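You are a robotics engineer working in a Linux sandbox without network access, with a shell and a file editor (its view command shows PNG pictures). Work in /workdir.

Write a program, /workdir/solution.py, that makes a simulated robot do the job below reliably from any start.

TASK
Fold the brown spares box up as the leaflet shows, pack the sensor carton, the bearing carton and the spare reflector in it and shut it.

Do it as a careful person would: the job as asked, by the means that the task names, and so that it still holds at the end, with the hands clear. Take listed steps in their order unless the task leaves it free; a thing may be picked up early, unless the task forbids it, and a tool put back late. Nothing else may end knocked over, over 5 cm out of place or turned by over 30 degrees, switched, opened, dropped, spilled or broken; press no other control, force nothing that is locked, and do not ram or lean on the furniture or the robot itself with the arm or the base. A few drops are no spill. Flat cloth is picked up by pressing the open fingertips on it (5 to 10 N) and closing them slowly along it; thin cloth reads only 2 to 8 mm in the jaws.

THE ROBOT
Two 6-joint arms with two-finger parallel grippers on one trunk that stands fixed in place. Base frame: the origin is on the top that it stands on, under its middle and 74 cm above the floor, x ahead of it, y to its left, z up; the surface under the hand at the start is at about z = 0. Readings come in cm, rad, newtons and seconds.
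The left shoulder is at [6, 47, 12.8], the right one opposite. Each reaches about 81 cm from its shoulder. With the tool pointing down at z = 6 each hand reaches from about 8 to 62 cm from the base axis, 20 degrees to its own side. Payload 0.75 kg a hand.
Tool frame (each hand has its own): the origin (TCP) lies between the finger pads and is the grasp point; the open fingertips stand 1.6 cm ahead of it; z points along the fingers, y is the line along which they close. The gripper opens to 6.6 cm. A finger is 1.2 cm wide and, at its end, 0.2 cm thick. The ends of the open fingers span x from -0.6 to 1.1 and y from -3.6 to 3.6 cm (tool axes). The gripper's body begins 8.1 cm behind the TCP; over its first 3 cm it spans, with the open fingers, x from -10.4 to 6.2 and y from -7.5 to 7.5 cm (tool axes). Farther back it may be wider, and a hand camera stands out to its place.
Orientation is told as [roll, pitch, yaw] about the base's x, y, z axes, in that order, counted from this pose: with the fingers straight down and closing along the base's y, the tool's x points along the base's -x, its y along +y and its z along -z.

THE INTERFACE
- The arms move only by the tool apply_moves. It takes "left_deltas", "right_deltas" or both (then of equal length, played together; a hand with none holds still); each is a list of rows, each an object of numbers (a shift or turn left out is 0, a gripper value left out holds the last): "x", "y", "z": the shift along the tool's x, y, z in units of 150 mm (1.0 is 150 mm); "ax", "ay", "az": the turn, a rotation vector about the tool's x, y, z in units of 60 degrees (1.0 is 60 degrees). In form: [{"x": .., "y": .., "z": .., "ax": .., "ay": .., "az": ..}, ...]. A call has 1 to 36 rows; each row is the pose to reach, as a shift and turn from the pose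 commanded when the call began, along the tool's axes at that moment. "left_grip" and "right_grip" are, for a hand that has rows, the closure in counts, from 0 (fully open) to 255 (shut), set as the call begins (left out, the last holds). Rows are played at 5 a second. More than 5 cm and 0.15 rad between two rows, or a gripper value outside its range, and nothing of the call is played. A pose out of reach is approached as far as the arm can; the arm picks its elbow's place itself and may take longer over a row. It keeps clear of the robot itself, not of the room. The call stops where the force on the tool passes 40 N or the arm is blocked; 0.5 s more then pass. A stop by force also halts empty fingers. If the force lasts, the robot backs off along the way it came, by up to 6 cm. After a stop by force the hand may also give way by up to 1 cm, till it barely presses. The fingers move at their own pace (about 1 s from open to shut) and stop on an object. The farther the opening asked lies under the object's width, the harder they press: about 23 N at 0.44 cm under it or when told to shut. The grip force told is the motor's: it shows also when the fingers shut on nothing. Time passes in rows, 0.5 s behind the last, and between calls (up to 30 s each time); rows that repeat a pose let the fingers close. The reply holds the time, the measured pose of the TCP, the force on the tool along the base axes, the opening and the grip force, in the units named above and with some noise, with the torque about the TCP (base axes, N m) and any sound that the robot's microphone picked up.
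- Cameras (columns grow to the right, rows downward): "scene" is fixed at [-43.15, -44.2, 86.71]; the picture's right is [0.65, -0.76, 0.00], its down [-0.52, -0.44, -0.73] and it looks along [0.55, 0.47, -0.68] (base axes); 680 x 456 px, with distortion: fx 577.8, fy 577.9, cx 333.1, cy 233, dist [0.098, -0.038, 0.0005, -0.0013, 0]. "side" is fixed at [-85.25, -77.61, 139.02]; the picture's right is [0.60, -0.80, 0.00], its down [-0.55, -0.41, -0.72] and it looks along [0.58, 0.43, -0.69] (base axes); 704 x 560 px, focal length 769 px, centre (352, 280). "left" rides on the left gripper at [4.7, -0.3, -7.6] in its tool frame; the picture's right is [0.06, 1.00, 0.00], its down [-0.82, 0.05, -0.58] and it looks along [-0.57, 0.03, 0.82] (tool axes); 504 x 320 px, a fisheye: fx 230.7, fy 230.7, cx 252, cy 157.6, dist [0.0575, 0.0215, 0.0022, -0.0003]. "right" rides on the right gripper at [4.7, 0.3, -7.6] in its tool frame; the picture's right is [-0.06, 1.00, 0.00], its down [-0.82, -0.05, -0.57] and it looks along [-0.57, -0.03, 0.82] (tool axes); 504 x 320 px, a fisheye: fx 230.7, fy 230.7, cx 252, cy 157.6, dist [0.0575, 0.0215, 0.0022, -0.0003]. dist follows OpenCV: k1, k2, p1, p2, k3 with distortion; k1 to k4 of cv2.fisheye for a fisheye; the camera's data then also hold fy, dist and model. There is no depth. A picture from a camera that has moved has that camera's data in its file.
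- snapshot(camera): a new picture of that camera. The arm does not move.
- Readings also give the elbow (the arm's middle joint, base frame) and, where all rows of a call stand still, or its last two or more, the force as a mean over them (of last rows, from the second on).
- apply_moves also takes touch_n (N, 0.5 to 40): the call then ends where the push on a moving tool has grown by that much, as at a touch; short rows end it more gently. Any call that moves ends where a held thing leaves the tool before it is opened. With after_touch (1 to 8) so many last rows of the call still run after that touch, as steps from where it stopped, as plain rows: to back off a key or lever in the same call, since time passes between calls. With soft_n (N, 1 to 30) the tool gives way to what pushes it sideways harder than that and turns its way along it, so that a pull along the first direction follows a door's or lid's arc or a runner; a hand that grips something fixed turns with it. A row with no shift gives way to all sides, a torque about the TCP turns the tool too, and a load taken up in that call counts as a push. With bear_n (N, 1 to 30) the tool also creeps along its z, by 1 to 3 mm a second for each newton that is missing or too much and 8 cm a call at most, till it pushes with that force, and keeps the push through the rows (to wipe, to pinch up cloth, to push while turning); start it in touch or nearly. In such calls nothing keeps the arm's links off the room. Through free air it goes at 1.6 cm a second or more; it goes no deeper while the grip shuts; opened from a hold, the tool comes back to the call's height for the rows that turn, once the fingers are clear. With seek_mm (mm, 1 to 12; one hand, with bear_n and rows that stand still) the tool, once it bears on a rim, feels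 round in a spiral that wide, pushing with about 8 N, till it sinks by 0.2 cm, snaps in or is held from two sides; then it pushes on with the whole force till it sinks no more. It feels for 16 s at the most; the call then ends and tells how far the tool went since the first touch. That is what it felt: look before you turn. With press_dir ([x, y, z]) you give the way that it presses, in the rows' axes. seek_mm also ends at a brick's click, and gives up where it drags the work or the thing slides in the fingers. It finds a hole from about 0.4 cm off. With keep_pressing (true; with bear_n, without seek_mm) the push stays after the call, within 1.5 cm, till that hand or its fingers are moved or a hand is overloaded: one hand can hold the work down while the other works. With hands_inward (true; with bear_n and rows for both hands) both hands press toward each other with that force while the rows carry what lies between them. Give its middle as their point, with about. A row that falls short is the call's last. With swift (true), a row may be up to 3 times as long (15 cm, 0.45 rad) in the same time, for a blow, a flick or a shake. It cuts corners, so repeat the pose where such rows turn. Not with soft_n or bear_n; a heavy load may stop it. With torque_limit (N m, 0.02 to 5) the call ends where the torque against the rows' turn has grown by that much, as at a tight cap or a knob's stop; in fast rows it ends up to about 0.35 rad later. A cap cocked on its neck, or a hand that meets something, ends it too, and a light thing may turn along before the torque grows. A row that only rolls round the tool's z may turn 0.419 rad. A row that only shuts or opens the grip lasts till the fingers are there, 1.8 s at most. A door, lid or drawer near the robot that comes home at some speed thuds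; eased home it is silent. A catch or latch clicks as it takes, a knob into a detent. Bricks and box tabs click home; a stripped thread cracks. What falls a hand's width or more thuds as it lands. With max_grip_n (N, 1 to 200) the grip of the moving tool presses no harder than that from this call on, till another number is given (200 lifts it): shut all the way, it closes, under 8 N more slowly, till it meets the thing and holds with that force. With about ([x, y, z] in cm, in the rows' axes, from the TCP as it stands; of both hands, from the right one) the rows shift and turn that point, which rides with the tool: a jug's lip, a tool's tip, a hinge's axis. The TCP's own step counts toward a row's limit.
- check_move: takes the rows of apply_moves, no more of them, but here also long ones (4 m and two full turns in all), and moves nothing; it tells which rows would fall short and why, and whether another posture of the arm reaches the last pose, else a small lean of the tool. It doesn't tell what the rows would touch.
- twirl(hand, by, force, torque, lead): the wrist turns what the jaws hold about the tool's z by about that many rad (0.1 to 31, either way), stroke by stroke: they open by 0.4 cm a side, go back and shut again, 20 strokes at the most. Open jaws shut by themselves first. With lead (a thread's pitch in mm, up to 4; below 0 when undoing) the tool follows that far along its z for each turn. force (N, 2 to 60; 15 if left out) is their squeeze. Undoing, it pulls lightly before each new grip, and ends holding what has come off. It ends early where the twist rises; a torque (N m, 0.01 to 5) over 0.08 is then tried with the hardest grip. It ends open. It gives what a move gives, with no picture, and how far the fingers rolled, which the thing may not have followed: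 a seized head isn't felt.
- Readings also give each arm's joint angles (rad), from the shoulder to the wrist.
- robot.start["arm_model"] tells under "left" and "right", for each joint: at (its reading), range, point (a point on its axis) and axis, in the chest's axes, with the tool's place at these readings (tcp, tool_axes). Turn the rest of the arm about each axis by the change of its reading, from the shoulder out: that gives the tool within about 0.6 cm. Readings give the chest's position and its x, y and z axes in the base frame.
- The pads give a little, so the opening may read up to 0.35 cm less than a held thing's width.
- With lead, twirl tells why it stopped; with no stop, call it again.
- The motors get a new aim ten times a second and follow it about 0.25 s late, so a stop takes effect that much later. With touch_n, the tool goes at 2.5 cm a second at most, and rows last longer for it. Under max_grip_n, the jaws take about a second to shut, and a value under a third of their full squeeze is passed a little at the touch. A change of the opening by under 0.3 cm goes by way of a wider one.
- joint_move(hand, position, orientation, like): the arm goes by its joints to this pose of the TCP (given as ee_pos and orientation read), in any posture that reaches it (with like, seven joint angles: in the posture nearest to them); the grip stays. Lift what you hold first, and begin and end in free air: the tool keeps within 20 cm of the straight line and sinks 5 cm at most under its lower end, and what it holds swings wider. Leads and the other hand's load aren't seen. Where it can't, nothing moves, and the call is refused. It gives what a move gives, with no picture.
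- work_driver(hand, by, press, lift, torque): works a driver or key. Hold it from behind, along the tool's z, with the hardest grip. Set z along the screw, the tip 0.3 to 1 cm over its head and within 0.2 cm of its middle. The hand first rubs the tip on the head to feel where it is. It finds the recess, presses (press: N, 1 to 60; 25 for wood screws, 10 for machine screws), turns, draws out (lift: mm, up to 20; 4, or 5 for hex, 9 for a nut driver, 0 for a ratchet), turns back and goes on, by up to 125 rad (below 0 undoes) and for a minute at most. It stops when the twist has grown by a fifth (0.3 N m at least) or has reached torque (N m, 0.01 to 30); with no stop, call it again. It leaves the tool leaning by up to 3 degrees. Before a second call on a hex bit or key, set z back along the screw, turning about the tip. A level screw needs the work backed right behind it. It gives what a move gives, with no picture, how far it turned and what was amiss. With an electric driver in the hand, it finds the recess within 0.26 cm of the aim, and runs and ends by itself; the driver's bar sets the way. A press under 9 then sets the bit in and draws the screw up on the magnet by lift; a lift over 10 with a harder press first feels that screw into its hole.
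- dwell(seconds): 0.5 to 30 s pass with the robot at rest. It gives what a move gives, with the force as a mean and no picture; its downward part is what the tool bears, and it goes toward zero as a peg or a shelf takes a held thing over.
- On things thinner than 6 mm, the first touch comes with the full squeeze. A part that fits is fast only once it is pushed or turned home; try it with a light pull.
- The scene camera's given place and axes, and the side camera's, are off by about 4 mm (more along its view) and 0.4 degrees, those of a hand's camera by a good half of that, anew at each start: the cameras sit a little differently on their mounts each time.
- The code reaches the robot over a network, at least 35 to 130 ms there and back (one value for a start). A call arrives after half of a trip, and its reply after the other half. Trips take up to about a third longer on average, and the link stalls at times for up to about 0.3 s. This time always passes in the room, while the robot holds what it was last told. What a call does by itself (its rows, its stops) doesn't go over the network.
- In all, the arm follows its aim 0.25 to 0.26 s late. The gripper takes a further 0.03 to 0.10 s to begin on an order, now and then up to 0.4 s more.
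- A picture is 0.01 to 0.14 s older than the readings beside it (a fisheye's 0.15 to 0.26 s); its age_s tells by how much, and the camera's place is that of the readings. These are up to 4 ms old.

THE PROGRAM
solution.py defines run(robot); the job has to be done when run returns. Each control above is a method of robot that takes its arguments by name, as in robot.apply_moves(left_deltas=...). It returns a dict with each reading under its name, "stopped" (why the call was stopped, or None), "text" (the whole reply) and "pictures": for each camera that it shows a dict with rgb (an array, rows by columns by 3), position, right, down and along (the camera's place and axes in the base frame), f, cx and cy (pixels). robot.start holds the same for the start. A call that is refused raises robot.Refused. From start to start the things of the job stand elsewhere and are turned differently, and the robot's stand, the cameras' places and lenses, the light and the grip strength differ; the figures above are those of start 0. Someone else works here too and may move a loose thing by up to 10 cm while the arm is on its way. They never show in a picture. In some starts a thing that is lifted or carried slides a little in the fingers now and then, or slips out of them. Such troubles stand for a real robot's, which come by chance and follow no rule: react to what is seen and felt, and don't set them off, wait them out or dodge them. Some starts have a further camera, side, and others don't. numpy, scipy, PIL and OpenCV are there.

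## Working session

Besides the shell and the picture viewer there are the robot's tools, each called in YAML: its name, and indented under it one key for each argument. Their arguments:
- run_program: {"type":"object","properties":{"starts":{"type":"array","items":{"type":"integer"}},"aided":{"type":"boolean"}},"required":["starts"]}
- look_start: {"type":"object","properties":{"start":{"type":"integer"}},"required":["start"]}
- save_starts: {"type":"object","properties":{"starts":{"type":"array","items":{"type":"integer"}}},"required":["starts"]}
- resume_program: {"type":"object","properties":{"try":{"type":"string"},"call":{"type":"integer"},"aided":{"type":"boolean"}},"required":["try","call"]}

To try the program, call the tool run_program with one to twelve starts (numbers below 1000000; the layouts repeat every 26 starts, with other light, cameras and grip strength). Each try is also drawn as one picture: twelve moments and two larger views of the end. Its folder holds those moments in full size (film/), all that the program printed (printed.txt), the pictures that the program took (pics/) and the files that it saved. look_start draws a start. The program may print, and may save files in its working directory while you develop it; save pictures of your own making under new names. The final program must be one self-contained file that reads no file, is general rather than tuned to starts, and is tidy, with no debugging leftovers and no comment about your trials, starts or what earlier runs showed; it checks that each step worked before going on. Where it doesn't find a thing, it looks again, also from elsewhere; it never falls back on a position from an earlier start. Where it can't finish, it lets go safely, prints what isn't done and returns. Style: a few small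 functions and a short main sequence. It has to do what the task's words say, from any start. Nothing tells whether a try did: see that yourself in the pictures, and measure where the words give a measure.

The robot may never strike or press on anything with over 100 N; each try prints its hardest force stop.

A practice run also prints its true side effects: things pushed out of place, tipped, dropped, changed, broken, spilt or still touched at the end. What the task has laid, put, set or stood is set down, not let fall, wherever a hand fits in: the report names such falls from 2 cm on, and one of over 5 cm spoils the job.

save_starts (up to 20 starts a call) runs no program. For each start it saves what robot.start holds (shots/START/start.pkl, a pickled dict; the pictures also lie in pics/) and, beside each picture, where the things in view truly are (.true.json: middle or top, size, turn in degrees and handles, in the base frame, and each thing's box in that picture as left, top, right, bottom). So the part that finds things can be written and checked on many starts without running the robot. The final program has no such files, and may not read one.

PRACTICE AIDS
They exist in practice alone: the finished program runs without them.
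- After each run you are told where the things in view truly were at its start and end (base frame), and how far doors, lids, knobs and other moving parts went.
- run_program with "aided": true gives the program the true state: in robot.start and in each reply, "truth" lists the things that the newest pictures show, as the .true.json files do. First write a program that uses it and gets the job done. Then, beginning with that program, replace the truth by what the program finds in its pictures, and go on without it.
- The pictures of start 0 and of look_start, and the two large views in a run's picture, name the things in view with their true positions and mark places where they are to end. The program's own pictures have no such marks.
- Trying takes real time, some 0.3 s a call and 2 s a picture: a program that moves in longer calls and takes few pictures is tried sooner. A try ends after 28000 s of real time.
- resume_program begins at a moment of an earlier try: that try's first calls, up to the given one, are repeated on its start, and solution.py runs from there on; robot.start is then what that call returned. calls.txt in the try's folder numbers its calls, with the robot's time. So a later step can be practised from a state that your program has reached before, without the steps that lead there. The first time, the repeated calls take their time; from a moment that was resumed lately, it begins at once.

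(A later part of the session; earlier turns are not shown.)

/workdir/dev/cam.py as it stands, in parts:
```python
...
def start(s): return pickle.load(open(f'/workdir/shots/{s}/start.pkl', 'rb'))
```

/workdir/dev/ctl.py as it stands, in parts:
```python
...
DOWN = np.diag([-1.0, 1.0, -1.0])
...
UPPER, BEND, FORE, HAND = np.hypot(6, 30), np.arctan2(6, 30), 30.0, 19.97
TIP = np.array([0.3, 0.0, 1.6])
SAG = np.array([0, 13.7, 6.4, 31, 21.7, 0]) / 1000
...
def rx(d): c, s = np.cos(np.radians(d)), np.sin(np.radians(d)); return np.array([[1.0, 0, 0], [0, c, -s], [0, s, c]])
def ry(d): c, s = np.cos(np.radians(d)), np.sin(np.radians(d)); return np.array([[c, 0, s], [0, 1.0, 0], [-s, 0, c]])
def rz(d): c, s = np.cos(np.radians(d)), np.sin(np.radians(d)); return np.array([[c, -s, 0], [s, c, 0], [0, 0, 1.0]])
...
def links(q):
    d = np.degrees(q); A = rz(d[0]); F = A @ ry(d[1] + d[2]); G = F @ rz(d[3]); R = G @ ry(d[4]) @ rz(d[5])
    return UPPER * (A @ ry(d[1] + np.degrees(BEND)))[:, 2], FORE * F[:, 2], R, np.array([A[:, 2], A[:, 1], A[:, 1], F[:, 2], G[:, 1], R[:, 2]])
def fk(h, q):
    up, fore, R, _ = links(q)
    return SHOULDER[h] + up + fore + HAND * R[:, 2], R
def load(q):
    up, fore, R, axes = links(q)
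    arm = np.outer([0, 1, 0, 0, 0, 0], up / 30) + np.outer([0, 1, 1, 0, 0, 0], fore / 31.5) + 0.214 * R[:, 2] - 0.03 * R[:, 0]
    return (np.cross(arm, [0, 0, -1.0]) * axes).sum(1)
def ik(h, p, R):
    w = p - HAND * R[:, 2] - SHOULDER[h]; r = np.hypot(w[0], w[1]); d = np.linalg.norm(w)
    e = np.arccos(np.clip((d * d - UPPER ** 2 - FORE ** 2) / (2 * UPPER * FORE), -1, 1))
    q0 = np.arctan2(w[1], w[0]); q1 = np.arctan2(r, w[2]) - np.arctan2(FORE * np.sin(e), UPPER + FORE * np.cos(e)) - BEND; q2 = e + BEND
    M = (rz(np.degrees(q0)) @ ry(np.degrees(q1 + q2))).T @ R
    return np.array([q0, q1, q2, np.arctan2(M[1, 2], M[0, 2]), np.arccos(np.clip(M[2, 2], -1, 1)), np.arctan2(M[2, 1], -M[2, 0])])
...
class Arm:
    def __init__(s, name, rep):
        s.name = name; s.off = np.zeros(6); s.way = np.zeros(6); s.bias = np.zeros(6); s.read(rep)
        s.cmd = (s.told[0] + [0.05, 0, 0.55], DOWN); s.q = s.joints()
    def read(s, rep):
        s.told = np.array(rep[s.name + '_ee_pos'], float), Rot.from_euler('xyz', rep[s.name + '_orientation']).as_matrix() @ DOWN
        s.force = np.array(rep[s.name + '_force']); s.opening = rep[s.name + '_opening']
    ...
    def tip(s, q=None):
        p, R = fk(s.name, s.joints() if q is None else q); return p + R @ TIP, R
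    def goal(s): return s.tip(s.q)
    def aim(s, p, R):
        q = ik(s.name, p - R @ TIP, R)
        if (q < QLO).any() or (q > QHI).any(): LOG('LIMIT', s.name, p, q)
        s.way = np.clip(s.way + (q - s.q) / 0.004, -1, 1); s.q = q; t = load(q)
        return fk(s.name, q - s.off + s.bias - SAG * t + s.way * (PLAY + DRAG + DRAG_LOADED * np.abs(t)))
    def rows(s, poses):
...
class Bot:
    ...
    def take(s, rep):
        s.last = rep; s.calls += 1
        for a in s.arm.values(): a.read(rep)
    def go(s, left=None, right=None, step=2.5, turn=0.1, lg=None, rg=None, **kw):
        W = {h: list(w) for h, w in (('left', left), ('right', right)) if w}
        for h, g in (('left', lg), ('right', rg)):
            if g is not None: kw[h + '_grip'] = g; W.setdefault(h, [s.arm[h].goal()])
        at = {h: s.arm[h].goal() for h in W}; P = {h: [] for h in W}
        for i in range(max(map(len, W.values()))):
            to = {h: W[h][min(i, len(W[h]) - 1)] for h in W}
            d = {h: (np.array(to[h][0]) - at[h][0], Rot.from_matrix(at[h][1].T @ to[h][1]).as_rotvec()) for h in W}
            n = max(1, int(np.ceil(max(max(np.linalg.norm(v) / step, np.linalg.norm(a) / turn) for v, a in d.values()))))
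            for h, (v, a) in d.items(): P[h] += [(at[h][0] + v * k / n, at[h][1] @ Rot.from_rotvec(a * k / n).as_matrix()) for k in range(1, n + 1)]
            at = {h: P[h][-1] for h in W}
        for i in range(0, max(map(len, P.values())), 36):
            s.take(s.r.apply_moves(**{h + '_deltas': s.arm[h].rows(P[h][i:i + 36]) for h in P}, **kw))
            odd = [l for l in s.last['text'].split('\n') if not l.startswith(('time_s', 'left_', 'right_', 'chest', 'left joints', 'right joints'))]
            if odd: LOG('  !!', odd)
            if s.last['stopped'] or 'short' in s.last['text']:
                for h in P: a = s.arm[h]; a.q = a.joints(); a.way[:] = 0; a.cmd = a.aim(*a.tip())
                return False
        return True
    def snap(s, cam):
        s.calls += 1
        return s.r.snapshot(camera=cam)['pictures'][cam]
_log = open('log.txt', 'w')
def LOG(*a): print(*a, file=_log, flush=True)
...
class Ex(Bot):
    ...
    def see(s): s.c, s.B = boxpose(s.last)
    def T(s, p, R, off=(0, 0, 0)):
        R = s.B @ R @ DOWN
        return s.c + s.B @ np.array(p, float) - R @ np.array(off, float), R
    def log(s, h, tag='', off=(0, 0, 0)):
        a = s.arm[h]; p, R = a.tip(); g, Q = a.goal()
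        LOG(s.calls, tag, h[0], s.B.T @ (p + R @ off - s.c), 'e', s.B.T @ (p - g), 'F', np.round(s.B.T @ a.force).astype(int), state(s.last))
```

```bash
cd /workdir; cat $(ls -d runs/* | tail -1)/log.txt
```

```text
  !! ['stops so far: 1, the hardest at 57 N', 'stopped in row 7 (right hand): the force on the tool passed its limit at 57 N (the readings are from after the stop); the commanded pose is now the measured one']
3  r [-7.68 -5.1   0.41] e [-0.03 -0.05 -0.01] F [ 1 -1  0] box [19.5, -9.6, 0.2] 5 t0 
  !! ['stops so far: 2, the hardest at 57 N', 'stopped in row 3 (right hand): the force on the tool passed its limit at 53 N (the readings are from after the stop); the commanded pose is now the measured one']
4 6.0 r [-8.15 -5.    0.27] e [ 0.02 -0.05  0.  ] F [-1 -1  1] box [19.5, -9.6, 0.2] 5 t0 
  !! ['stops so far: 3, the hardest at 57 N', 'stopped in row 3 (right hand): the force on the tool passed its limit at 46 N (the readings are from after the stop); the commanded pose is now the measured one']
6 (4, 6.15) r [-8.1  -4.83  0.28] e [ 0.02 -0.05  0.  ] F [-1 -1  0] box [19.6, -9.4, 0.2] 5 t0 BE-=1
  !! ['stops so far: 4, the hardest at 57 N', 'stopped in row 4 (right hand): the force on the tool passed its limit at 43 N (the readings are from after the stop); the commanded pose is now the measured one']
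7 (8, 6.0) r [-7.9  -4.46  0.3 ] e [ 0.01 -0.04 -0.01] F [-1  0  4] box [19.8, -9.0, 0.2] 5 t0 BE-=1
  !! ['stops so far: 4, the hardest at 57 N']
8 (12, 5.48) r [-7.72 -4.34  0.22] e [-0.13  0.62  1.78] F [ -6 -13  37] box [19.7, -9.0, 0.2] 5 t0 BE-=1
  !! ['stops so far: 4, the hardest at 57 N']
9 (16, 5.48) r [-7.92 -4.52  0.3 ] e [-0.34  0.44  1.85] F [-2 -2  1] box [19.5, -9.0, 0.2] 5 t0 BE-=1
  !! ['stops so far: 4, the hardest at 57 N']
10 (20, 5.48) r [-7.94 -4.5   0.27] e [-0.36  0.44  1.82] F [-1 -3  1] box [19.6, -9.0, 0.2] 5 t0 BE-=1
  !! ['stops so far: 4, the hardest at 57 N']
12 (28, 5.45) r [-7.91 -4.5   0.26] e [-0.34  0.44  1.81] F [-1 -3  2] box [19.5, -9.0, 0.2] 5 t0 BE-=1
  !! ['stops so far: 4, the hardest at 57 N']
13 (36, 5.48) r [-7.83 -4.58  0.24] e [-0.26  0.35  1.8 ] F [-2 -2  1] box [19.5, -9.0, 0.2] 5 t0 BE-=1
  !! ['stops so far: 4, the hardest at 57 N']
14 (44, 5.48) r [-7.85 -4.52  0.25] e [-0.28  0.38  1.82] F [-1 -1  1] box [19.6, -8.9, 0.2] 5 t0 BE-=1
  !! ['stops so far: 4, the hardest at 57 N']
16 (44, 6.58) r [-7.64 -4.65  2.41] e [-0.08  0.26  1.77] F [-1  1 -2] box [19.7, -9.0, 0.2] 5 t0 BE-=1
  !! ['stops so far: 4, the hardest at 57 N']
17 (44, 6.58) r [-7.88 -4.96 10.8 ] e [-0.31 -0.03  1.76] F [ 1  1 -1] box [19.7, -9.0, 0.2] 5 t0 BE-=1
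  !! ['stops so far: 4, the hardest at 57 N']
  !! ['stops so far: 4, the hardest at 57 N']
19  r [ 7.28 -4.45  0.35] e [-0.32  0.6   2.22] F [0 0 1] box [19.7, -9.0, 0.2] 5 t0 
  !! ['stops so far: 4, the hardest at 57 N']
20 4.52 r [ 7.27 -4.3   0.37] e [-0.33  0.73  2.22] F [ 2  1 -1] box [18.6, -9.0, 0.2] 6 t0 
  !! ['stops so far: 4, the hardest at 57 N']
22 (4, 2.73) r [ 7.33 -4.22  0.34] e [-0.27  0.8   2.19] F [ 3  1 -1] box [18.2, -9.1, 0.2] 6 t0 
  !! ['stops so far: 4, the hardest at 57 N']
23 (8, 0.14) r [ 7.3  -4.36  0.36] e [-0.31  0.67  2.21] F [ 2  1 -1] box [18.2, -9.1, 0.2] 6 t0 
  !! ['stops so far: 4, the hardest at 57 N']
24 (12, 0.0) r [ 7.32 -4.35  0.35] e [-0.28  0.66  2.2 ] F [2 2 0] box [18.2, -9.1, 0.2] 6 t0 
  !! ['stops so far: 4, the hardest at 57 N']
25 (16, 0.0) r [ 7.31 -4.17  0.38] e [-0.3   0.83  2.23] F [2 3 0] box [18.2, -9.1, 0.2] 6 t0 
  !! ['stops so far: 4, the hardest at 57 N']
26 (20, 0.0) r [ 7.34 -4.31  0.33] e [-0.27  0.69  2.17] F [ 1  3 -1] box [18.2, -9.1, 0.2] 6 t0 
  !! ['stops so far: 4, the hardest at 57 N']
28 (28, 0.0) r [ 7.26 -4.33  0.38] e [-0.36  0.66  2.23] F [0 3 0] box [18.2, -9.1, 0.2] 6 t0 
  !! ['stops so far: 4, the hardest at 57 N']
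29 (36, 0.0) r [ 7.37 -4.4   0.28] e [-0.26  0.57  2.12] F [ 2  2 -1] box [18.2, -9.1, 0.2] 6 t0 
  !! ['stops so far: 4, the hardest at 57 N']
30 (44, 0.0) r [ 7.33 -4.33  0.4 ] e [-0.3   0.62  2.23] F [1 1 1] box [18.2, -9.1, 0.2] 6 t0 
  !! ['stops so far: 4, the hardest at 57 N']
32 (44, 6.61) r [ 7.27 -4.43  2.97] e [-0.36  0.52  2.41] F [ 1  0 -2] box [18.2, -9.1, 0.2] 6 t0 
  !! ['stops so far: 4, the hardest at 57 N']
33 (44, 6.61) r [ 7.18 -4.62 11.22] e [-0.45  0.34  2.25] F [ 1  0 -1] box [18.2, -9.1, 0.2] 6 t0 
```

```bash
cd /workdir/dev; cat > an9.py <<'E'
import os; os.chdir('/tmp')
exec(open('/workdir/dev/ctl.py').read())
import sys; sys.path.insert(0,'/workdir/dev'); from cam import start
def jac(h,q):
    up,fore,R,ax=links(q); t=HAND*R[:,2]
    return np.cross(ax,[up+fore+t,up+fore+t,fore+t,t,t,t])
for s in (0,24):
  for h in ('left','right'):
    X=[];Y=[];G=[]
    st=start(s); p0=np.array(st[h+'_ee_pos']); Q0=Rot.from_euler('xyz',st[h+'_orientation']).as_matrix()
    for d in pickle.load(open(f'/workdir/runs/005_start{s}/cal.pkl','rb'))[0]:
        if d[0]!=h: continue
        p,R=fk(h,d[2]); qc=ik(h,p0+[.05,0,.55]+Q0.T@(p-p0),Q0.T@R); q=ik(h,*d[5])
        X.append(q-qc); Y.append(jac(h,q)@d[6]/100); G.append(load(q))
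    X,Y,G=map(np.array,(X,Y,G))
    for j in range(5):
        A=np.c_[X[:,j],G[:,j],np.ones(len(X))]; c=np.linalg.lstsq(A,Y[:,j])[0]; print(s,h,j,c,(A@c-Y[:,j]).std().round(2),Y[:,j].std().round(2))
E
python3 an9.py
```

```text
0 left 0 [9.77 0.   0.04] 0.34 0.34
0 left 1 [14.48  0.39 -0.8 ] 0.55 0.59
0 left 2 [35.68 -0.26 -0.17] 0.73 0.86
0 left 3 [-0.38 -0.23  0.03] 0.12 0.12
0 left 4 [-0.8   0.03 -0.  ] 0.66 0.66
0 right 0 [9.91 0.   0.04] 0.19 0.2
0 right 1 [17.58 -0.01 -0.21] 0.31 0.36
0 right 2 [59.8  -0.9   0.46] 0.34 0.7
0 right 3 [-2.85  0.05  0.  ] 0.11 0.11
0 right 4 [-15.37   0.73  -0.  ] 0.42 0.43
24 left 0 [17.81  0.    0.01] 0.33 0.34
24 left 1 [17.99  0.88 -1.82] 0.89 0.94
24 left 2 [55.13  1.41 -2.18] 0.71 1.04
24 left 3 [ 0.24 -0.57  0.02] 0.12 0.12
24 left 4 [-47.29   2.73  -0.2 ] 0.66 0.71
24 right 0 [10.82  0.   -0.02] 0.18 0.19
24 right 1 [15.76 -0.09 -0.  ] 0.31 0.35
24 right 2 [57.35  0.79 -1.4 ] 0.35 0.65
24 right 3 [-2.83  0.05 -0.01] 0.1 0.1
24 right 4 [-5.47  0.23 -0.02] 0.39 0.39
```

```bash
cd /workdir; python3 - <<'E'
s=open('dev/ctl.py').read()
s=s.replace("'left joints', 'right joints'))","'left joints', 'right joints', 'stops so'))")
s=s.replace("        for a in s.arm.values(): a.read(rep)\n","        for a in s.arm.values(): a.read(rep)\n        pickle.dump({h: (a.cmd, a.told, a.q, a.way, a.force, rep[h + '_torque'], a.opening) for h, a in s.arm.items()}, _dat); _dat.flush()\n")
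s=s.replace("_log = open('log.txt', 'w')","_log = open('log.txt', 'w'); _dat = open('dat.pkl', 'wb')")
open('dev/ctl.py','w').write(s)
E
cat > dev/e7.py <<'E'
def run(robot):
    b = Ex(robot); rng = np.random.default_rng(0)
    for pl, Rl, pr, Rr in (([28, 22, 0], rz(-45), [36, -50, 0], np.eye(3)), ([24, 12, 0], rx(-25) @ rz(-80), [45, -62, 0], ry(-20) @ rz(50))):
        pl, pr = np.array(pl, float), np.array(pr, float); Rl = Rl @ DOWN; Rr = Rr @ DOWN; Z = np.array([0, 0, 1.])
        b.go(left=[(pl + 15 * Z, Rl), (pl + Z, Rl)], right=[(pr + 15 * Z, Rr), (pr + Z, Rr)], lg=255, rg=255)
        for d in ([0, 0, .2], [0, 0, -.2], [0, 0, -.5], [0, 0, -.8], [.6, 0, -.8], [-.6, 0, -.8], [0, .6, -.8], [0, -.6, -.8], [1, 1, -.8], [-1, -1, -.8], [0, 0, -1]):
            b.go(left=[(pl + d, Rl)], right=[(pr + d, Rr)], step=.3); b.log('left', d); b.log('right')
        b.go(left=[(pl + 5 * Z, Rl)], right=[(pr + 5 * Z, Rr)])
E
cat dev/ctl.py dev/e7.py > solution.py
cat > dev/an10.py <<'E'
import os,sys; d=os.path.abspath(sys.argv[1]); os.chdir('/tmp')
exec(open('/workdir/dev/ctl.py').read())
def jac(q):
    up,fore,R,ax=links(q); t=HAND*R[:,2]
    return np.c_[np.cross(ax,[up+fore+t,up+fore+t,fore+t,t,t,t])/100,ax]
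f=open(d+'/dat.pkl','rb');X=[];Y=[];G=[]
while True:
    try: D=pickle.load(f)
    except EOFError: break
    for h,(cmd,told,q,way,F,M,op) in D.items():
        qm=ik(h,*told); X.append(qm-ik(h,*cmd)-SAG*load(qm)); Y.append(jac(qm)@np.r_[F,M])
X,Y=np.array(X),np.array(Y)
for j in range(6):
    c=np.polyfit(Y[:,j],X[:,j],1); print(j,'K',round(1/c[0],1),np.polyfit(X[:,j],Y[:,j],1)[0].round(1),'res mrad',(1000*(np.polyval(c,Y[:,j])-X[:,j]).std()).round(1),Y[:,j].std().round(2))
E
```

```text
(no output)
```

run_program:
  starts: [0]
  aided: true

```text
start 0: the program ran to its end; ended at 41 s after 26 calls; force stops 3, the hardest at 44 N; side effects: none; picture: runs/009_start0/film.png
truly, at the start (base frame, cm): brown spares box middle [19.5, -9.6, 0.2], turned -175.0 degrees; sensor carton middle [10.7, 32.7, 1.5], turned -14.0 degrees; brown spares box inside top [19.5, -9.7, 0.3], turned -175.0 degrees; bearing carton middle [8.3, 25.0, 1.4], turned -14.0 degrees; spare reflector middle [5.9, 17.4, 1.3], turned -21.0 degrees; orange wiper middle [35.2, 45.7, 1.9], its own corners [[25.3, 43.6, 2.6], [26.5, 51.3, 0.1], [45.1, 55.6, 0.1], [32.3, 41.2, 1.0]], 28% lying open; brown spares box lid flap middle [22.2, -39.7, 0.2], turned to 0.0 degrees (shut 90.0, open 0.0); brown spares box left lid wing middle [31.4, -29.5, 0.2], turned to 0.0 degrees (shut 90.0, open 0.0); blue t-shirt middle [57.2, 47.6, 4.6], its own corners (two of the hem, then the upper outer ends) [[47.3, 51.9, 0.2], [50.5, 50.0, 0.1], [47.5, 43.6, 3.1], [47.5, 45.1, 0.4]], the middle of its top edge [63.0, 45.4, 7.9], 13% lying open; brown spares box lid middle [21.3, -30.1, 0.2], turned to 0.0 degrees (shut 90.0, open 0.0); brown spares box left back ear middle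 [31.4, -19.0, 0.2], turned to 0.0 degrees (shut 90.0, open 0.0); brown spares box right lid wing middle [11.4, -31.3, 0.2], turned to 0.0 degrees (shut 90.0, open 0.0); brown spares box back wall middle [20.4, -20.1, 0.2], turned to -0.0 degrees (shut 90.0, open 0.0); spares tray middle [8.3, 25.0, 0.7], turned -17.0 degrees; brown spares box left side middle [30.5, -8.6, 0.2], turned to 0.0 degrees (shut 90.0, open 0.0); leaflet middle [48.7, -5.2, 13.3], turned -106.0 degrees
truly, at the end (base frame, cm): brown spares box middle [19.5, -9.6, 0.2], turned -175.0 degrees; sensor carton middle [10.7, 32.7, 1.5], turned -14.0 degrees; brown spares box inside top [19.5, -9.7, 0.3], turned -175.0 degrees; bearing carton middle [8.3, 25.0, 1.4], turned -14.0 degrees; spare reflector middle [5.9, 17.4, 1.3], turned -21.0 degrees; brown spares box inner wall middle [18.1, 6.4, 0.2], turned to 0.0 degrees (shut 90.0, open 0.0); brown spares box wall top middle [18.3, 3.7, 0.2], turned to -0.0 degrees (shut 90.0, open 0.0); brown spares box left front ear middle [29.6, 2.1, 0.2], turned to -0.0 degrees (shut 90.0, open 0.0); brown spares box front wall middle [18.6, 1.0, 0.2], turned to -0.0 degrees (shut 90.0, open 0.0); spares tray middle [8.3, 25.0, 0.7], turned -17.0 degrees; brown spares box right front ear middle [7.5, 0.2, 0.2], turned to -0.0 degrees (shut 90.0, open 0.0); brown spares box left side middle [30.5, -8.6, 0.2], turned to 0.0 degrees (shut 90.0, open 0.0); brown spares box right side middle [8.5, -10.5, 0.2], turned to 0.0 degrees (shut 90.0, open 0.0); leaflet middle [48.7, -5.2, 13.3], turned -106.0 degrees; brown spares box lid flap middle [22.2, -39.7, 0.2], turned to 0.0 degrees (shut 90.0, open 0.0); brown spares box left back ear middle [31.4, -19.0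, 0.2], turned to 0.0 degrees (shut 90.0, open 0.0)
truly, parts that move: brown spares box lid flap turns from 90 (shut) to 0 (open) degrees: 0 at the start, 0 to 0 on the way, 0 at the end; brown spares box left lid wing turns from 90 (shut) to 0 (open) degrees: 0 at the start, 0 to 0 on the way, 0 at the end; brown spares box lid turns from 90 (shut) to 0 (open) degrees: 0 at the start, 0 to 0 on the way, 0 at the end; brown spares box left back ear turns from 90 (shut) to 0 (open) degrees: 0 at the start, 0 to 0 on the way, 0 at the end; brown spares box right lid wing turns from 90 (shut) to 0 (open) degrees: 0 at the start, 0 to 0 on the way, 0 at the end; brown spares box back wall turns from 90 (shut) to 0 (open) degrees: -0 at the start, -0 to -0 on the way, -0 at the end; brown spares box left side turns from 90 (shut) to 0 (open) degrees: 0 at the start, 0 to 0 on the way, 0 at the end; brown spares box inner wall turns from 90 (shut) to 0 (open) degrees: 0 at the start, 0 to 0 on the way, 0 at the end
```

```bash
cd /workdir; R=$(ls -d runs/* | tail -1); python3 dev/an10.py $R; cut -d'b' -f1 $R/log.txt | head -23
```

```text
0 K 68.0 40.7 res mrad 11.6 0.96
1 K 288.2 110.3 res mrad 12.3 2.79
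2 K 155.9 82.2 res mrad 7.7 1.27
3 K 90.6 19.0 res mrad 9.8 0.46
4 K 181.8 78.1 res mrad 8.1 1.28
5 K 10.9 2.5 res mrad 11.3 0.07
2 [0, 0, 0.2] l [11.24 30.73  0.19] e [ 0.02 -0.01 -0.01] F [0 0 1] 
2  r [ 12.84 -41.78   0.27] e [-0.08 -0.1   0.07] F [0 0 1] 
3 [0, 0, -0.2] l [11.22 30.74  0.  ] e [-0.    0.01  0.2 ] F [-1  2 13] 
3  r [ 12.86 -41.77  -0.09] e [-0.06 -0.08  0.11] F [-1  0  6] 
4 [0, 0, -0.5] l [11.22 30.75  0.  ] e [0.   0.01 0.5 ] F [-2  5 19] 
4  r [ 12.86 -41.77  -0.1 ] e [-0.06 -0.08  0.4 ] F [-4  2 15] 
5 [0, 0, -0.8] l [11.22 30.75  0.  ] e [-0.    0.01  0.8 ] F [-4  7 28] 
5  r [ 12.86 -41.77  -0.12] e [-0.06 -0.08  0.68] F [-9  1 26] 
6 [0.6, 0, -0.8] l [11.11 30.55  0.01] e [-0.71 -0.13  0.81] F [-13  10  25] 
6  r [ 12.95 -41.82  -0.11] e [-0.56 -0.09  0.69] F [-18   3  25] 
7 [-0.6, 0, -0.8] l [11.24 30.76  0.01] e [ 0.61 -0.03  0.81] F [ 0  4 15] 
7  r [ 12.85 -41.78  -0.08] e [ 0.53 -0.14  0.72] F [ 1  0 11] 
8 [0, 0.6, -0.8] l [11.05 30.6  -0.  ] e [-0.23 -0.74  0.8 ] F [-4 -3 12] 
8  r [ 12.92 -41.96  -0.1 ] e [-0.05 -0.87  0.7 ] F [-10  -3  21] 
9 [0, -0.6, -0.8] l [11.31 30.63 -0.03] e [0.14 0.49 0.77] F [-7 13 23] 
9  r [ 12.97 -41.8   -0.11] e [0.11 0.49 0.69] F [-8  6 20] 
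10 [1, 1, -0.8] l [11.06 30.59  0.02] e [-1.25 -1.06  0.82] F [-10  -2  14] 
10  r [ 12.96 -41.93  -0.11] e [-1.04 -1.16  0.69] F [-20  -5  25] 
11 [-1, -1, -0.8] l [11.31 30.72 -0.  ] e [1.17 0.89 0.8 ] F [ 0 13 20] 
11  r [ 12.87 -41.78  -0.07] e [1.04 0.82 0.73] F [5 8 8] 
12 [0, 0, -1] l [11.1  30.63  0.02] e [-0.12 -0.11  1.02] F [-7  8 28] 
12  r [ 12.87 -41.95  -0.12] e [-0.05 -0.26  0.88] F [-13   2  27] 
15 [0, 0, 0.2] l [ 6.24 21.07  0.18] e [-0.13 -0.05 -0.02] F [0 0 4] 
```

```bash
cd /workdir; R=runs/009_start0; sed -i 's/^X,Y=np.array(X),np.array(Y)/X,Y=np.array(X)[:28],np.array(Y)[:28]/' dev/an10.py; echo 'print(np.c_[X*1000,Y][2:24].round(1))' >> dev/an10.py; python3 dev/an10.py $R;  cut -d'b' -f1 $R/log.txt | sed -n 24,36p | cut -c1-170
```

```text
0 K 67.1 62.3 res mrad 4.8 1.15
1 K 226.6 149.9 res mrad 8.0 2.55
2 K 150.3 104.0 res mrad 6.0 1.35
3 K 87.6 60.8 res mrad 4.6 0.6
4 K 162.1 105.3 res mrad 6.3 1.38
5 K 11.5 4.3 res mrad 8.1 0.07
[[  3.7  -9.6  -7.2  -0.8   1.3  -2.3  -0.1  -0.2  -0.   -0.    0.1  -0. ]
 [  5.5 -12.1  -6.1  -5.5   4.8  11.8   0.1  -0.3  -0.2   0.    0.   -0. ]
 [  4.4 -15.1  -8.2  -3.    7.8  -0.6   0.1  -3.9  -1.9   0.1   0.7  -0. ]
 [  6.2 -12.7  -7.   -5.8   6.5  12.9  -0.1  -1.5  -0.7  -0.    0.3  -0. ]
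 [  4.6 -23.3  -9.3  -2.8  15.1  -0.8   0.4  -5.3  -1.8   0.2   1.4  -0.1]
 [  6.2 -20.1 -10.   -5.8  16.9  13.    0.5  -4.   -1.3   0.2   1.1  -0. ]
 [  4.3 -32.1  -9.5  -2.4  21.1  -0.5   0.2  -8.1  -2.7   0.1   2.1  -0.1]
 [  6.2 -27.4 -12.7  -5.8  26.9  13.   -0.1  -6.5  -1.7  -0.1   2.1  -0. ]
 [-22.4 -36.6  11.7  -6.   21.3  -9.1  -1.2  -6.3   1.1  -0.7   3.5  -0. ]
 [  1.6 -33.9  10.6  -7.   30.8   8.7  -0.3  -5.5   2.1  -0.1   3.8  -0. ]
 [ 17.8 -10.2 -13.9  -1.    9.6  18.2   0.7  -4.5  -1.8   0.4   1.    0.1]
 [  8.3  -7.7 -17.5  -7.    7.7  16.4   0.   -3.2  -2.7   0.   -0.1   0.1]
 [-20.1 -11.6 -11.3 -10.    2.2  -3.3  -1.5  -4.   -2.8  -0.7   0.   -0.1]
 [-25.9 -31.5   5.8 -11.1   9.1 -10.4  -1.5  -5.2  -0.6  -0.9   2.1  -0.1]
 [ 12.3 -36.7  13.3   5.5  17.   10.3   0.7  -5.8   1.1   0.5   3.3   0.2]
 [ 20.3 -30.9   5.3   4.5  13.7  14.9   1.4  -4.9  -0.4   0.7   2.   -0. ]
 [-43.8 -12.1 -10.9 -23.4  18.9  -5.9  -2.8  -4.   -1.3  -1.4   1.   -0.1]
 [-35.3 -36.7  15.2 -19.6  36.9  -3.   -2.6  -5.6   2.2  -1.3   3.9  -0. ]
 [ 41.1 -26.9   7.8  12.1  13.5  20.7   2.3  -5.3  -0.1   1.2   2.4   0.1]
 [ 33.7  -5.  -22.   12.7   0.9  13.8   2.8  -2.8  -3.2   1.4  -0.7   0.1]
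 [ -9.1 -33.3 -10.5  -3.7  26.7  -6.1  -0.1  -7.7  -1.7  -0.1   2.6  -0.1]
 [ -6.3 -40.    9.1 -10.4  14.7  -1.1  -0.1  -6.5  -0.3  -0.2   2.8  -0.1]]
15  r [ 20.91 -54.46   0.23] e [ 0.07 -0.04  0.03] F [1 0 1] 
16 [0, 0, -0.2] l [ 6.24 21.08  0.19] e [-0.13 -0.05  0.39] F [-1  9 17] 
16  r [ 20.89 -54.46   0.05] e [ 0.05 -0.04  0.25] F [-2  2  7] 
17 [0, 0, -0.5] l [ 6.24 21.09  0.18] e [-0.13 -0.04  0.68] F [-3 13 24] 
17  r [ 20.89 -54.47   0.03] e [ 0.06 -0.04  0.53] F [-7  3 14] 
18 [0, 0, -0.8] l [ 6.25 21.09  0.18] e [-0.12 -0.04  0.98] F [-5 19 30] 
18  r [ 20.89 -54.46   0.01] e [ 0.05 -0.04  0.81] F [-10   4  21] 
19 [0.6, 0, -0.8] l [ 6.13 20.93  0.22] e [-0.84 -0.15  1.02] F [-12  21  29] 
19  r [ 20.95 -54.62   0.06] e [-0.48 -0.15  0.86] F [-19   8  22] 
20 [-0.6, 0, -0.8] l [ 6.25 21.06  0.19] e [ 0.48 -0.11  0.99] F [ 1  6 11] 
20  r [ 20.89 -54.47   0.07] e [ 0.65 -0.1   0.87] F [ 5 -1  4] 
21 [0, 0.6, -0.8] l [ 6.13 20.95  0.23] e [-0.29 -0.78  1.03] F [-2 -4  5] 
21  r [ 20.86 -54.58   0.04] e [-0.02 -0.76  0.84] F [-11   2  14] 
```

```bash
cd /workdir
python3 - <<'E'
s=open('dev/ctl.py').read()
s=s.replace("def ik(h, p, R):","""STIFF = np.array([65, 180, 130, 65, 125, 10.0])
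def jacobian(q):
    up, fore, R, axes = links(q); t = HAND * R[:, 2] + R @ TIP
    return np.c_[np.cross(axes, [up + fore + t, up + fore + t, fore + t, t, t, t]) / 100, axes]
def ik(h, p, R):""")
s=s.replace("s.bias = np.zeros(6); s.read(rep)","s.bias = np.zeros(6); s.push = np.zeros(6); s.read(rep)")
s=s.replace("    def goal(s): return s.tip(s.q)\n    def aim(s, p, R):","    def goal(s): return (*s.tip(s.q), s.push)\n    def aim(s, p, R, push=np.zeros(6)):\n        s.push = push")
s=s.replace("q - s.off + s.bias - SAG * t","q - s.off + s.bias + jacobian(q) @ push / STIFF - SAG * t")
s=s.replace("W = {h: list(w) for h, w","W = {h: [(*x, np.zeros(6))[:3] for x in w] for h, w")
s=s.replace("Rot.from_rotvec(a * k / n).as_matrix()) for k","Rot.from_rotvec(a * k / n).as_matrix(), at[h][2] + (to[h][2] - at[h][2]) * k / n) for k")
s=s.replace("""    def T(s, p, R, off=(0, 0, 0)):
        R = s.B @ R @ DOWN
        return s.c + s.B @ np.array(p, float) - R @ np.array(off, float), R""","""    def T(s, p, R, off=(0, 0, 0), F=(0, 0, 0)):
        R = s.B @ R @ DOWN; F = s.B @ np.array(F, float); o = R @ np.array(off, float)
        return s.c + s.B @ np.array(p, float) - o, R, np.r_[F, np.cross(o, F) / 100]
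    def at(s, h, off=(0, 0, 0)):
        p, R = s.arm[h].tip(); return s.B.T @ (p + R @ off - s.c)""")
s=s.replace("g, Q = a.goal()","g, Q, _ = a.goal()")
s=s.replace("if odd: LOG('  !!', odd)","if odd: LOG('  !!', [o[:110] for o in odd])")
open('dev/ctl.py','w').write(s)
E
cat > dev/e6.py <<'E'
def run(robot):
    b = Ex(robot); T = b.T
    b.go(right=[T([-8, -15, 15], rz(90))], left=[([22, 25, 20], rz(-70) @ DOWN), T([-4, 16, 5], rx(-35) @ rz(-100))])
    for sg, grip, N in ((-1, 8, 20), (1, 6, 16)):
        b.see(); f = (0, sg * 3.3, 0); Rr = lambda a: ry(sg * (3.5 - a)) @ rz(90); y = -5; F = (0, 0, -N)
        b.go(right=[T([sg * 7.6, y, 8], Rr(0), f), T([sg * 7.6, y, 1.5], Rr(0), f)], rg=0)
        m = T([sg * 7.6, y, .3], Rr(0), f, F); m = (m[0], m[1], m[2] * [1, 1, 1, .5, .5, .5])
        b.go(right=[T([sg * 7.6, y, .3], Rr(0), f), m], step=.5); b.log('right', b.at('right', -np.array(f)), f)
        f = (0, sg * 2.9, 0)
        b.go(right=[m] * 5, rg=255, max_grip_n=grip); b.log('right', b.R.opening, f)
        b.snap('left'); p = b.at('right', f); p[2] = .3
        for a in (4, 8, 12, 16, 20, 28, 36, 44):
            b.go(right=[T(p, Rr(a), f, F)], turn=.03); b.log('right', (a, b.R.opening), f)
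            if a in (20, 44): b.snap('left')
        b.go(right=[T(p + [0, 0, .3], Rr(a), f)], rg=0); b.log('right', (a, b.R.opening), f)
        b.go(right=[T([sg * 7.6, y, 9], Rr(a), f)]); b.log('right', (a, b.R.opening), f)
E
cat dev/ctl.py dev/e6.py > solution.py
```

```text
(no output)
```

run_program:
  starts: [0]
  aided: true

```text
start 0: the program ran to its end; ended at 49 s after 33 calls; force stops 1, the hardest at 43 N; side effects: none; picture: runs/010_start0/film.png
truly, at the start (base frame, cm): brown spares box middle [19.5, -9.6, 0.2], turned -175.0 degrees; sensor carton middle [10.7, 32.7, 1.5], turned -14.0 degrees; brown spares box inside top [19.5, -9.7, 0.3], turned -175.0 degrees; bearing carton middle [8.3, 25.0, 1.4], turned -14.0 degrees; spare reflector middle [5.9, 17.4, 1.3], turned -21.0 degrees; orange wiper middle [35.2, 45.7, 1.9], its own corners [[25.3, 43.6, 2.6], [26.5, 51.3, 0.1], [45.1, 55.6, 0.1], [32.3, 41.2, 1.0]], 28% lying open; brown spares box lid flap middle [22.2, -39.7, 0.2], turned to 0.0 degrees (shut 90.0, open 0.0); brown spares box left lid wing middle [31.4, -29.5, 0.2], turned to 0.0 degrees (shut 90.0, open 0.0); blue t-shirt middle [57.2, 47.6, 4.6], its own corners (two of the hem, then the upper outer ends) [[47.3, 51.9, 0.2], [50.5, 50.0, 0.1], [47.5, 43.6, 3.1], [47.5, 45.1, 0.4]], the middle of its top edge [63.0, 45.4, 7.9], 13% lying open; brown spares box lid middle [21.3, -30.1, 0.2], turned to 0.0 degrees (shut 90.0, open 0.0); brown spares box left back ear middle [31.4, -19.0, 0.2], turned to 0.0 degrees (shut 90.0, open 0.0); brown spares box right lid wing middle [11.4, -31.3, 0.2], turned to 0.0 degrees (shut 90.0, open 0.0); brown spares box back wall middle [20.4, -20.1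, 0.2], turned to -0.0 degrees (shut 90.0, open 0.0); spares tray middle [8.3, 25.0, 0.7], turned -17.0 degrees; brown spares box left side middle [30.5, -8.6, 0.2], turned to 0.0 degrees (shut 90.0, open 0.0); leaflet middle [48.7, -5.2, 13.3], turned -106.0 degrees
truly, at the end (base frame, cm): brown spares box middle [20.9, -10.2, 0.2], turned -176.0 degrees; sensor carton middle [10.7, 32.7, 1.5], turned -14.0 degrees; brown spares box inside top [20.9, -10.4, 0.3], turned -176.0 degrees; bearing carton middle [8.3, 25.0, 1.4], turned -14.0 degrees; spare reflector middle [5.9, 17.4, 1.3], turned -21.0 degrees; brown spares box inner wall middle [19.8, 5.7, 0.2], turned to -0.0 degrees (shut 90.0, open 0.0); brown spares box wall top middle [20.0, 3.0, 0.2], turned to -0.0 degrees (shut 90.0, open 0.0); brown spares box right front ear middle [9.2, -0.3, 0.2], turned to -0.0 degrees (shut 90.0, open 0.0); brown spares box front wall middle [20.2, 0.3, 0.2], turned to 0.1 degrees (shut 90.0, open 0.0); brown spares box left side middle [32.0, -9.5, 0.2], turned to 0.3 degrees (shut 90.0, open 0.0); brown spares box left back ear middle [32.7, -20.0, 0.2], turned to 0.1 degrees (shut 90.0, open 0.0); brown spares box back wall middle [21.7, -20.8, 0.2], turned to -0.0 degrees (shut 90.0, open 0.0); brown spares box left front ear middle [31.2, 1.2, 0.2], turned to -0.0 degrees (shut 90.0, open 0.0); brown spares box right side middle [9.9, -11.0, 0.2], turned to 0.2 degrees (shut 90.0, open 0.0); spares tray middle [8.3, 25.0, 0.7], turned -17.0 degrees; brown spares box left lid wing middle [32.4, -30.4, 0.2], turned to 0.0 degrees (shut 90.0, open 0.0)
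truly, parts that move: brown spares box lid flap turns from 90 (shut) to 0 (open) degrees: 0 at the start, 0 to 0 on the way, 0 at the end; brown spares box left lid wing turns from 90 (shut) to 0 (open) degrees: 0 at the start, 0 to 0 on the way, 0 at the end; brown spares box lid turns from 90 (shut) to 0 (open) degrees: 0 at the start, -0.2 to 0 on the way, -0 at the end; brown spares box left back ear turns from 90 (shut) to 0 (open) degrees: 0 at the start, 0 to 0.8 on the way, 0.1 at the end; brown spares box right lid wing turns from 90 (shut) to 0 (open) degrees: 0 at the start, 0 to 0 on the way, 0 at the end; brown spares box back wall turns from 90 (shut) to 0 (open) degrees: -0 at the start, -0 to 0.2 on the way, -0 at the end; brown spares box left side turns from 90 (shut) to 0 (open) degrees: 0 at the start, 0 to 0.3 on the way, 0.3 at the end; brown spares box inner wall turns from 90 (shut) to 0 (open) degrees: 0 at the start, 0 to 0 on the way, -0 at the end
```

```bash
cd /workdir; cat $(ls -d runs/* | tail -1)/log.txt
```

```text
3 [-14.31  -5.04   0.  ] r [-7.72 -5.06  0.39] e [-0.12 -0.05  0.1 ] F [ 2  0 36] box [19.5, -9.6, 0.2] 5 t0 
  !! ['stopped in row 1 (right hand): the force on the tool passed its limit at 43 N (the readings are from after the']
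4 5.86 r [-8.48 -5.08  0.31] e [-0.03 -0.05 -0.  ] F [1 0 1] box [19.5, -9.6, 0.2] 5 t0 
6 (4, 5.86) r [-8.62 -5.02  0.24] e [-0.15  0.05 -0.04] F [ 0  3 26] box [19.5, -9.6, 0.2] 5 t0 
7 (8, 5.83) r [-8.57 -5.02  0.25] e [-0.09  0.05 -0.03] F [-1  2 26] box [19.5, -9.6, 0.2] 5 t0 
8 (12, 5.8) r [-8.53 -5.04  0.24] e [-0.05  0.03 -0.04] F [-1  1 27] box [19.5, -9.6, 0.2] 5 t0 
9 (16, 5.77) r [-8.53 -5.04  0.24] e [-0.05  0.04 -0.05] F [ 0  2 28] box [19.5, -9.6, 0.2] 5 t0 
10 (20, 5.74) r [-8.48 -5.06  0.23] e [-0.    0.03 -0.06] F [ 1  0 29] box [19.5, -9.6, 0.2] 5 t0 
12 (28, 5.65) r [-8.42 -5.1   0.2 ] e [ 0.06  0.   -0.07] F [ 1  1 28] box [19.5, -9.6, 0.2] 5 t0 
13 (36, 5.63) r [-8.43 -5.1   0.21] e [ 0.06  0.   -0.07] F [ 1  4 24] box [19.5, -9.6, 0.2] 5 t0 
14 (44, 5.54) r [-8.38 -5.12  0.16] e [ 0.12 -0.02 -0.11] F [ 1  2 26] box [19.5, -9.6, 0.2] 5 t0 
16 (44, 6.55) r [-8.49 -5.12  0.58] e [ 0.01 -0.02  0.01] F [0 0 0] box [19.7, -9.6, 0.2] 5 t0 
17 (44, 6.61) r [-7.65 -5.13  8.76] e [-0.04 -0.12 -0.22] F [ 0  0 -2] box [19.8, -9.6, 0.2] 5 t0 
19 [14.23 -5.19 -0.11] r [ 7.64 -5.14  0.32] e [ 0.04 -0.16  0.  ] F [ 0  0 31] box [19.8, -9.6, 0.2] 5 t0 
20 5.83 r [ 8.37 -5.16  0.18] e [ 0.38 -0.17 -0.06] F [ 5  4 26] box [19.9, -9.6, 0.2] 5 t0 
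22 (4, 4.73) r [ 7.92 -5.26  0.2 ] e [-0.46 -0.11 -0.13] F [ 2  1 20] box [19.9, -9.6, 0.2] 5 t0 
23 (8, 3.16) r [ 7.18 -5.26  0.13] e [-1.19 -0.08 -0.23] F [-6 -1 22] box [19.9, -9.6, 0.2] 5 t0 
24 (12, 2.12) r [ 6.95 -5.25 -0.01] e [-1.42 -0.06 -0.39] F [-6  0 22] box [20.2, -9.6, 0.2] 6 t0 
25 (16, 0.0) r [ 6.94 -5.27 -0.35] e [-1.42 -0.07 -0.72] F [-6  1 19] box [21.2, -9.4, 0.2] 5 t0 BE+=1
26 (20, 0.0) r [ 6.94 -5.29 -0.55] e [-1.41 -0.09 -0.93] F [-4  4 14] box [21.3, -9.4, 0.2] 5 t0 BE+=1
28 (28, 0.0) r [ 7.11 -5.38 -0.92] e [-1.23 -0.18 -1.3 ] F [-1  4 10] box [21.3, -9.4, 0.2] 5 t0 BE+=1
29 (36, 0.0) r [ 7.44 -5.99 -1.28] e [-0.88 -0.78 -1.66] F [0 3 5] box [21.6, -9.9, 0.2] 5 t0 
30 (44, 0.0) r [ 7.59 -6.47 -1.61] e [-0.71 -1.25 -2.  ] F [1 1 6] box [21.6, -10.3, 0.2] 4 t0 
32 (44, 6.53) r [ 8.35 -5.61  0.6 ] e [-0.01 -0.43 -0.02] F [ 1 -1  1] box [21.0, -10.2, 0.2] 4 t0 
33 (44, 6.58) r [ 7.76 -5.13  8.78] e [ 0.19 -0.14 -0.24] F [-1 -1 -3] box [20.9, -10.2, 0.2] 4 t0 
```

```bash
cd /workdir; cat > dev/e6.py <<'E'
def run(robot):
    b = Ex(robot); T = b.T
    b.go(right=[T([-8, -15, 15], rz(90))], left=[([22, 25, 20], rz(-70) @ DOWN), T([-4, 16, 5], rx(-35) @ rz(-100))])
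    for sg, grip, N in ((-1, 8, 16), (1, 6, 14)):
        b.see(); f = np.array((0, sg * 3.3, 0)); Rr = lambda a: ry(sg * (3.0 - a)) @ rz(90); y = -3; F = (0, 0, -N)
        b.go(right=[T([sg * 14.5, y, 8], Rr(-7), -f), T([sg * 14.5, y, 1.2], Rr(-7), -f)], rg=0)
        b.go(right=[T([sg * 14.5, y, 0], Rr(-7), -f, (0, 0, -3))], step=.4); b.log('right', 'touch', -f); z = b.at('right', -f)[2]
        b.go(right=[T([sg * 12.9, y, z], Rr(-7), -f, (-sg, 0, -1))], step=.3); b.log('right', 'seat', -f); p = b.at('right', -f)
        b.go(right=[T(p, Rr(0), -f, (-sg, 0, -2))], turn=.03); b.log('right', b.at('right', -f), f); p = b.at('right', f); p[2] = z + .3
        b.go(right=[T(p, Rr(-1), f, F)] * 2); b.log('right', b.at('right', -f), f)
        b.go(right=[b.R.goal()] * 5, rg=255, max_grip_n=grip); b.log('right', b.R.opening, f)
        b.snap('left')
        for a in (4, 8, 12, 16, 20, 28, 36, 44):
            b.go(right=[T(p, Rr(a), f, F)], turn=.03); f = np.array((0, sg * b.R.opening / 2, 0)); b.log('right', (a, b.R.opening), f)
            if a in (20, 44): b.snap('left')
            if b.R.opening < 4: break
        b.go(right=[T(p + [0, 0, .3], Rr(a), f)], rg=0); b.log('right', (a, b.R.opening), f)
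        b.go(right=[T([sg * 7.6, y, 9], Rr(a), f)]); b.log('right', (a, b.R.opening), f)
E
cat dev/ctl.py dev/e6.py > solution.py
```

```text
(no output)
```

run_program:
  starts: [0]
  aided: true

```text
start 0: the program ran to its end; ended at 53 s after 29 calls; force stops 0; side effects: none; picture: runs/011_start0/film.png
truly, at the start (base frame, cm): brown spares box middle [19.5, -9.6, 0.2], turned -175.0 degrees; sensor carton middle [10.7, 32.7, 1.5], turned -14.0 degrees; brown spares box inside top [19.5, -9.7, 0.3], turned -175.0 degrees; bearing carton middle [8.3, 25.0, 1.4], turned -14.0 degrees; spare reflector middle [5.9, 17.4, 1.3], turned -21.0 degrees; orange wiper middle [35.2, 45.7, 1.9], its own corners [[25.3, 43.6, 2.6], [26.5, 51.3, 0.1], [45.1, 55.6, 0.1], [32.3, 41.2, 1.0]], 28% lying open; brown spares box lid flap middle [22.2, -39.7, 0.2], turned to 0.0 degrees (shut 90.0, open 0.0); brown spares box left lid wing middle [31.4, -29.5, 0.2], turned to 0.0 degrees (shut 90.0, open 0.0); blue t-shirt middle [57.2, 47.6, 4.6], its own corners (two of the hem, then the upper outer ends) [[47.3, 51.9, 0.2], [50.5, 50.0, 0.1], [47.5, 43.6, 3.1], [47.5, 45.1, 0.4]], the middle of its top edge [63.0, 45.4, 7.9], 13% lying open; brown spares box lid middle [21.3, -30.1, 0.2], turned to 0.0 degrees (shut 90.0, open 0.0); brown spares box left back ear middle [31.4, -19.0, 0.2], turned to 0.0 degrees (shut 90.0, open 0.0); brown spares box right lid wing middle [11.4, -31.3, 0.2], turned to 0.0 degrees (shut 90.0, open 0.0); brown spares box back wall middle [20.4, -20.1, 0.2], turned to -0.0 degrees (shut 90.0, open 0.0); spares tray middle [8.3, 25.0, 0.7], turned -17.0 degrees; brown spares box left side middle [30.5, -8.6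, 0.2], turned to 0.0 degrees (shut 90.0, open 0.0); leaflet middle [48.7, -5.2, 13.3], turned -106.0 degrees
truly, at the end (base frame, cm): brown spares box middle [18.5, -9.8, 0.2], turned -175.0 degrees; sensor carton middle [10.7, 32.7, 1.5], turned -14.0 degrees; brown spares box inside top [18.5, -10.0, 0.3], turned -175.0 degrees; bearing carton middle [8.3, 25.0, 1.4], turned -14.0 degrees; spare reflector middle [5.9, 17.4, 1.3], turned -21.0 degrees; brown spares box inner wall middle [17.0, 6.1, 0.2], turned to -0.0 degrees (shut 90.0, open 0.0); brown spares box wall top middle [17.3, 3.4, 0.2], turned to -0.0 degrees (shut 90.0, open 0.0); brown spares box front wall middle [17.5, 0.7, 0.2], turned to 0.1 degrees (shut 90.0, open 0.0); brown spares box left side middle [29.5, -8.9, 0.4], turned to 5.7 degrees (shut 90.0, open 0.0); brown spares box right front ear middle [6.5, -0.1, 0.2], turned to 0.3 degrees (shut 90.0, open 0.0); brown spares box left back ear middle [30.4, -19.3, 0.4], turned to 0.3 degrees (shut 90.0, open 0.0); brown spares box left front ear middle [28.5, 1.8, 0.4], turned to 0.0 degrees (shut 90.0, open 0.0); brown spares box back wall middle [19.4, -20.4, 0.2], turned to -0.0 degrees (shut 90.0, open 0.0); leaflet middle [49.1, -5.2, 13.3], turned -105.0 degrees; brown spares box right side middle [7.4, -10.8, 0.2], turned to 0.2 degrees (shut 90.0, open 0.0); spares tray middle [8.3, 25.0, 0.7], turned -17.0 degrees
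truly, parts that move: brown spares box lid flap turns from 90 (shut) to 0 (open) degrees: 0 at the start, 0 to 0 on the way, 0 at the end; brown spares box left lid wing turns from 90 (shut) to 0 (open) degrees: 0 at the start, 0 to 0 on the way, 0 at the end; brown spares box lid turns from 90 (shut) to 0 (open) degrees: 0 at the start, -0.2 to 0 on the way, 0 at the end; brown spares box left back ear turns from 90 (shut) to 0 (open) degrees: 0 at the start, 0 to 0.3 on the way, 0.3 at the end; brown spares box right lid wing turns from 90 (shut) to 0 (open) degrees: 0 at the start, 0 to 0 on the way, 0 at the end; brown spares box back wall turns from 90 (shut) to 0 (open) degrees: -0 at the start, -0 to 0.2 on the way, -0 at the end; brown spares box left side turns from 90 (shut) to 0 (open) degrees: 0 at the start, 0 to 23.1 on the way, 5.7 at the end; brown spares box inner wall turns from 90 (shut) to 0 (open) degrees: 0 at the start, 0 to 0 on the way, -0 at the end
```

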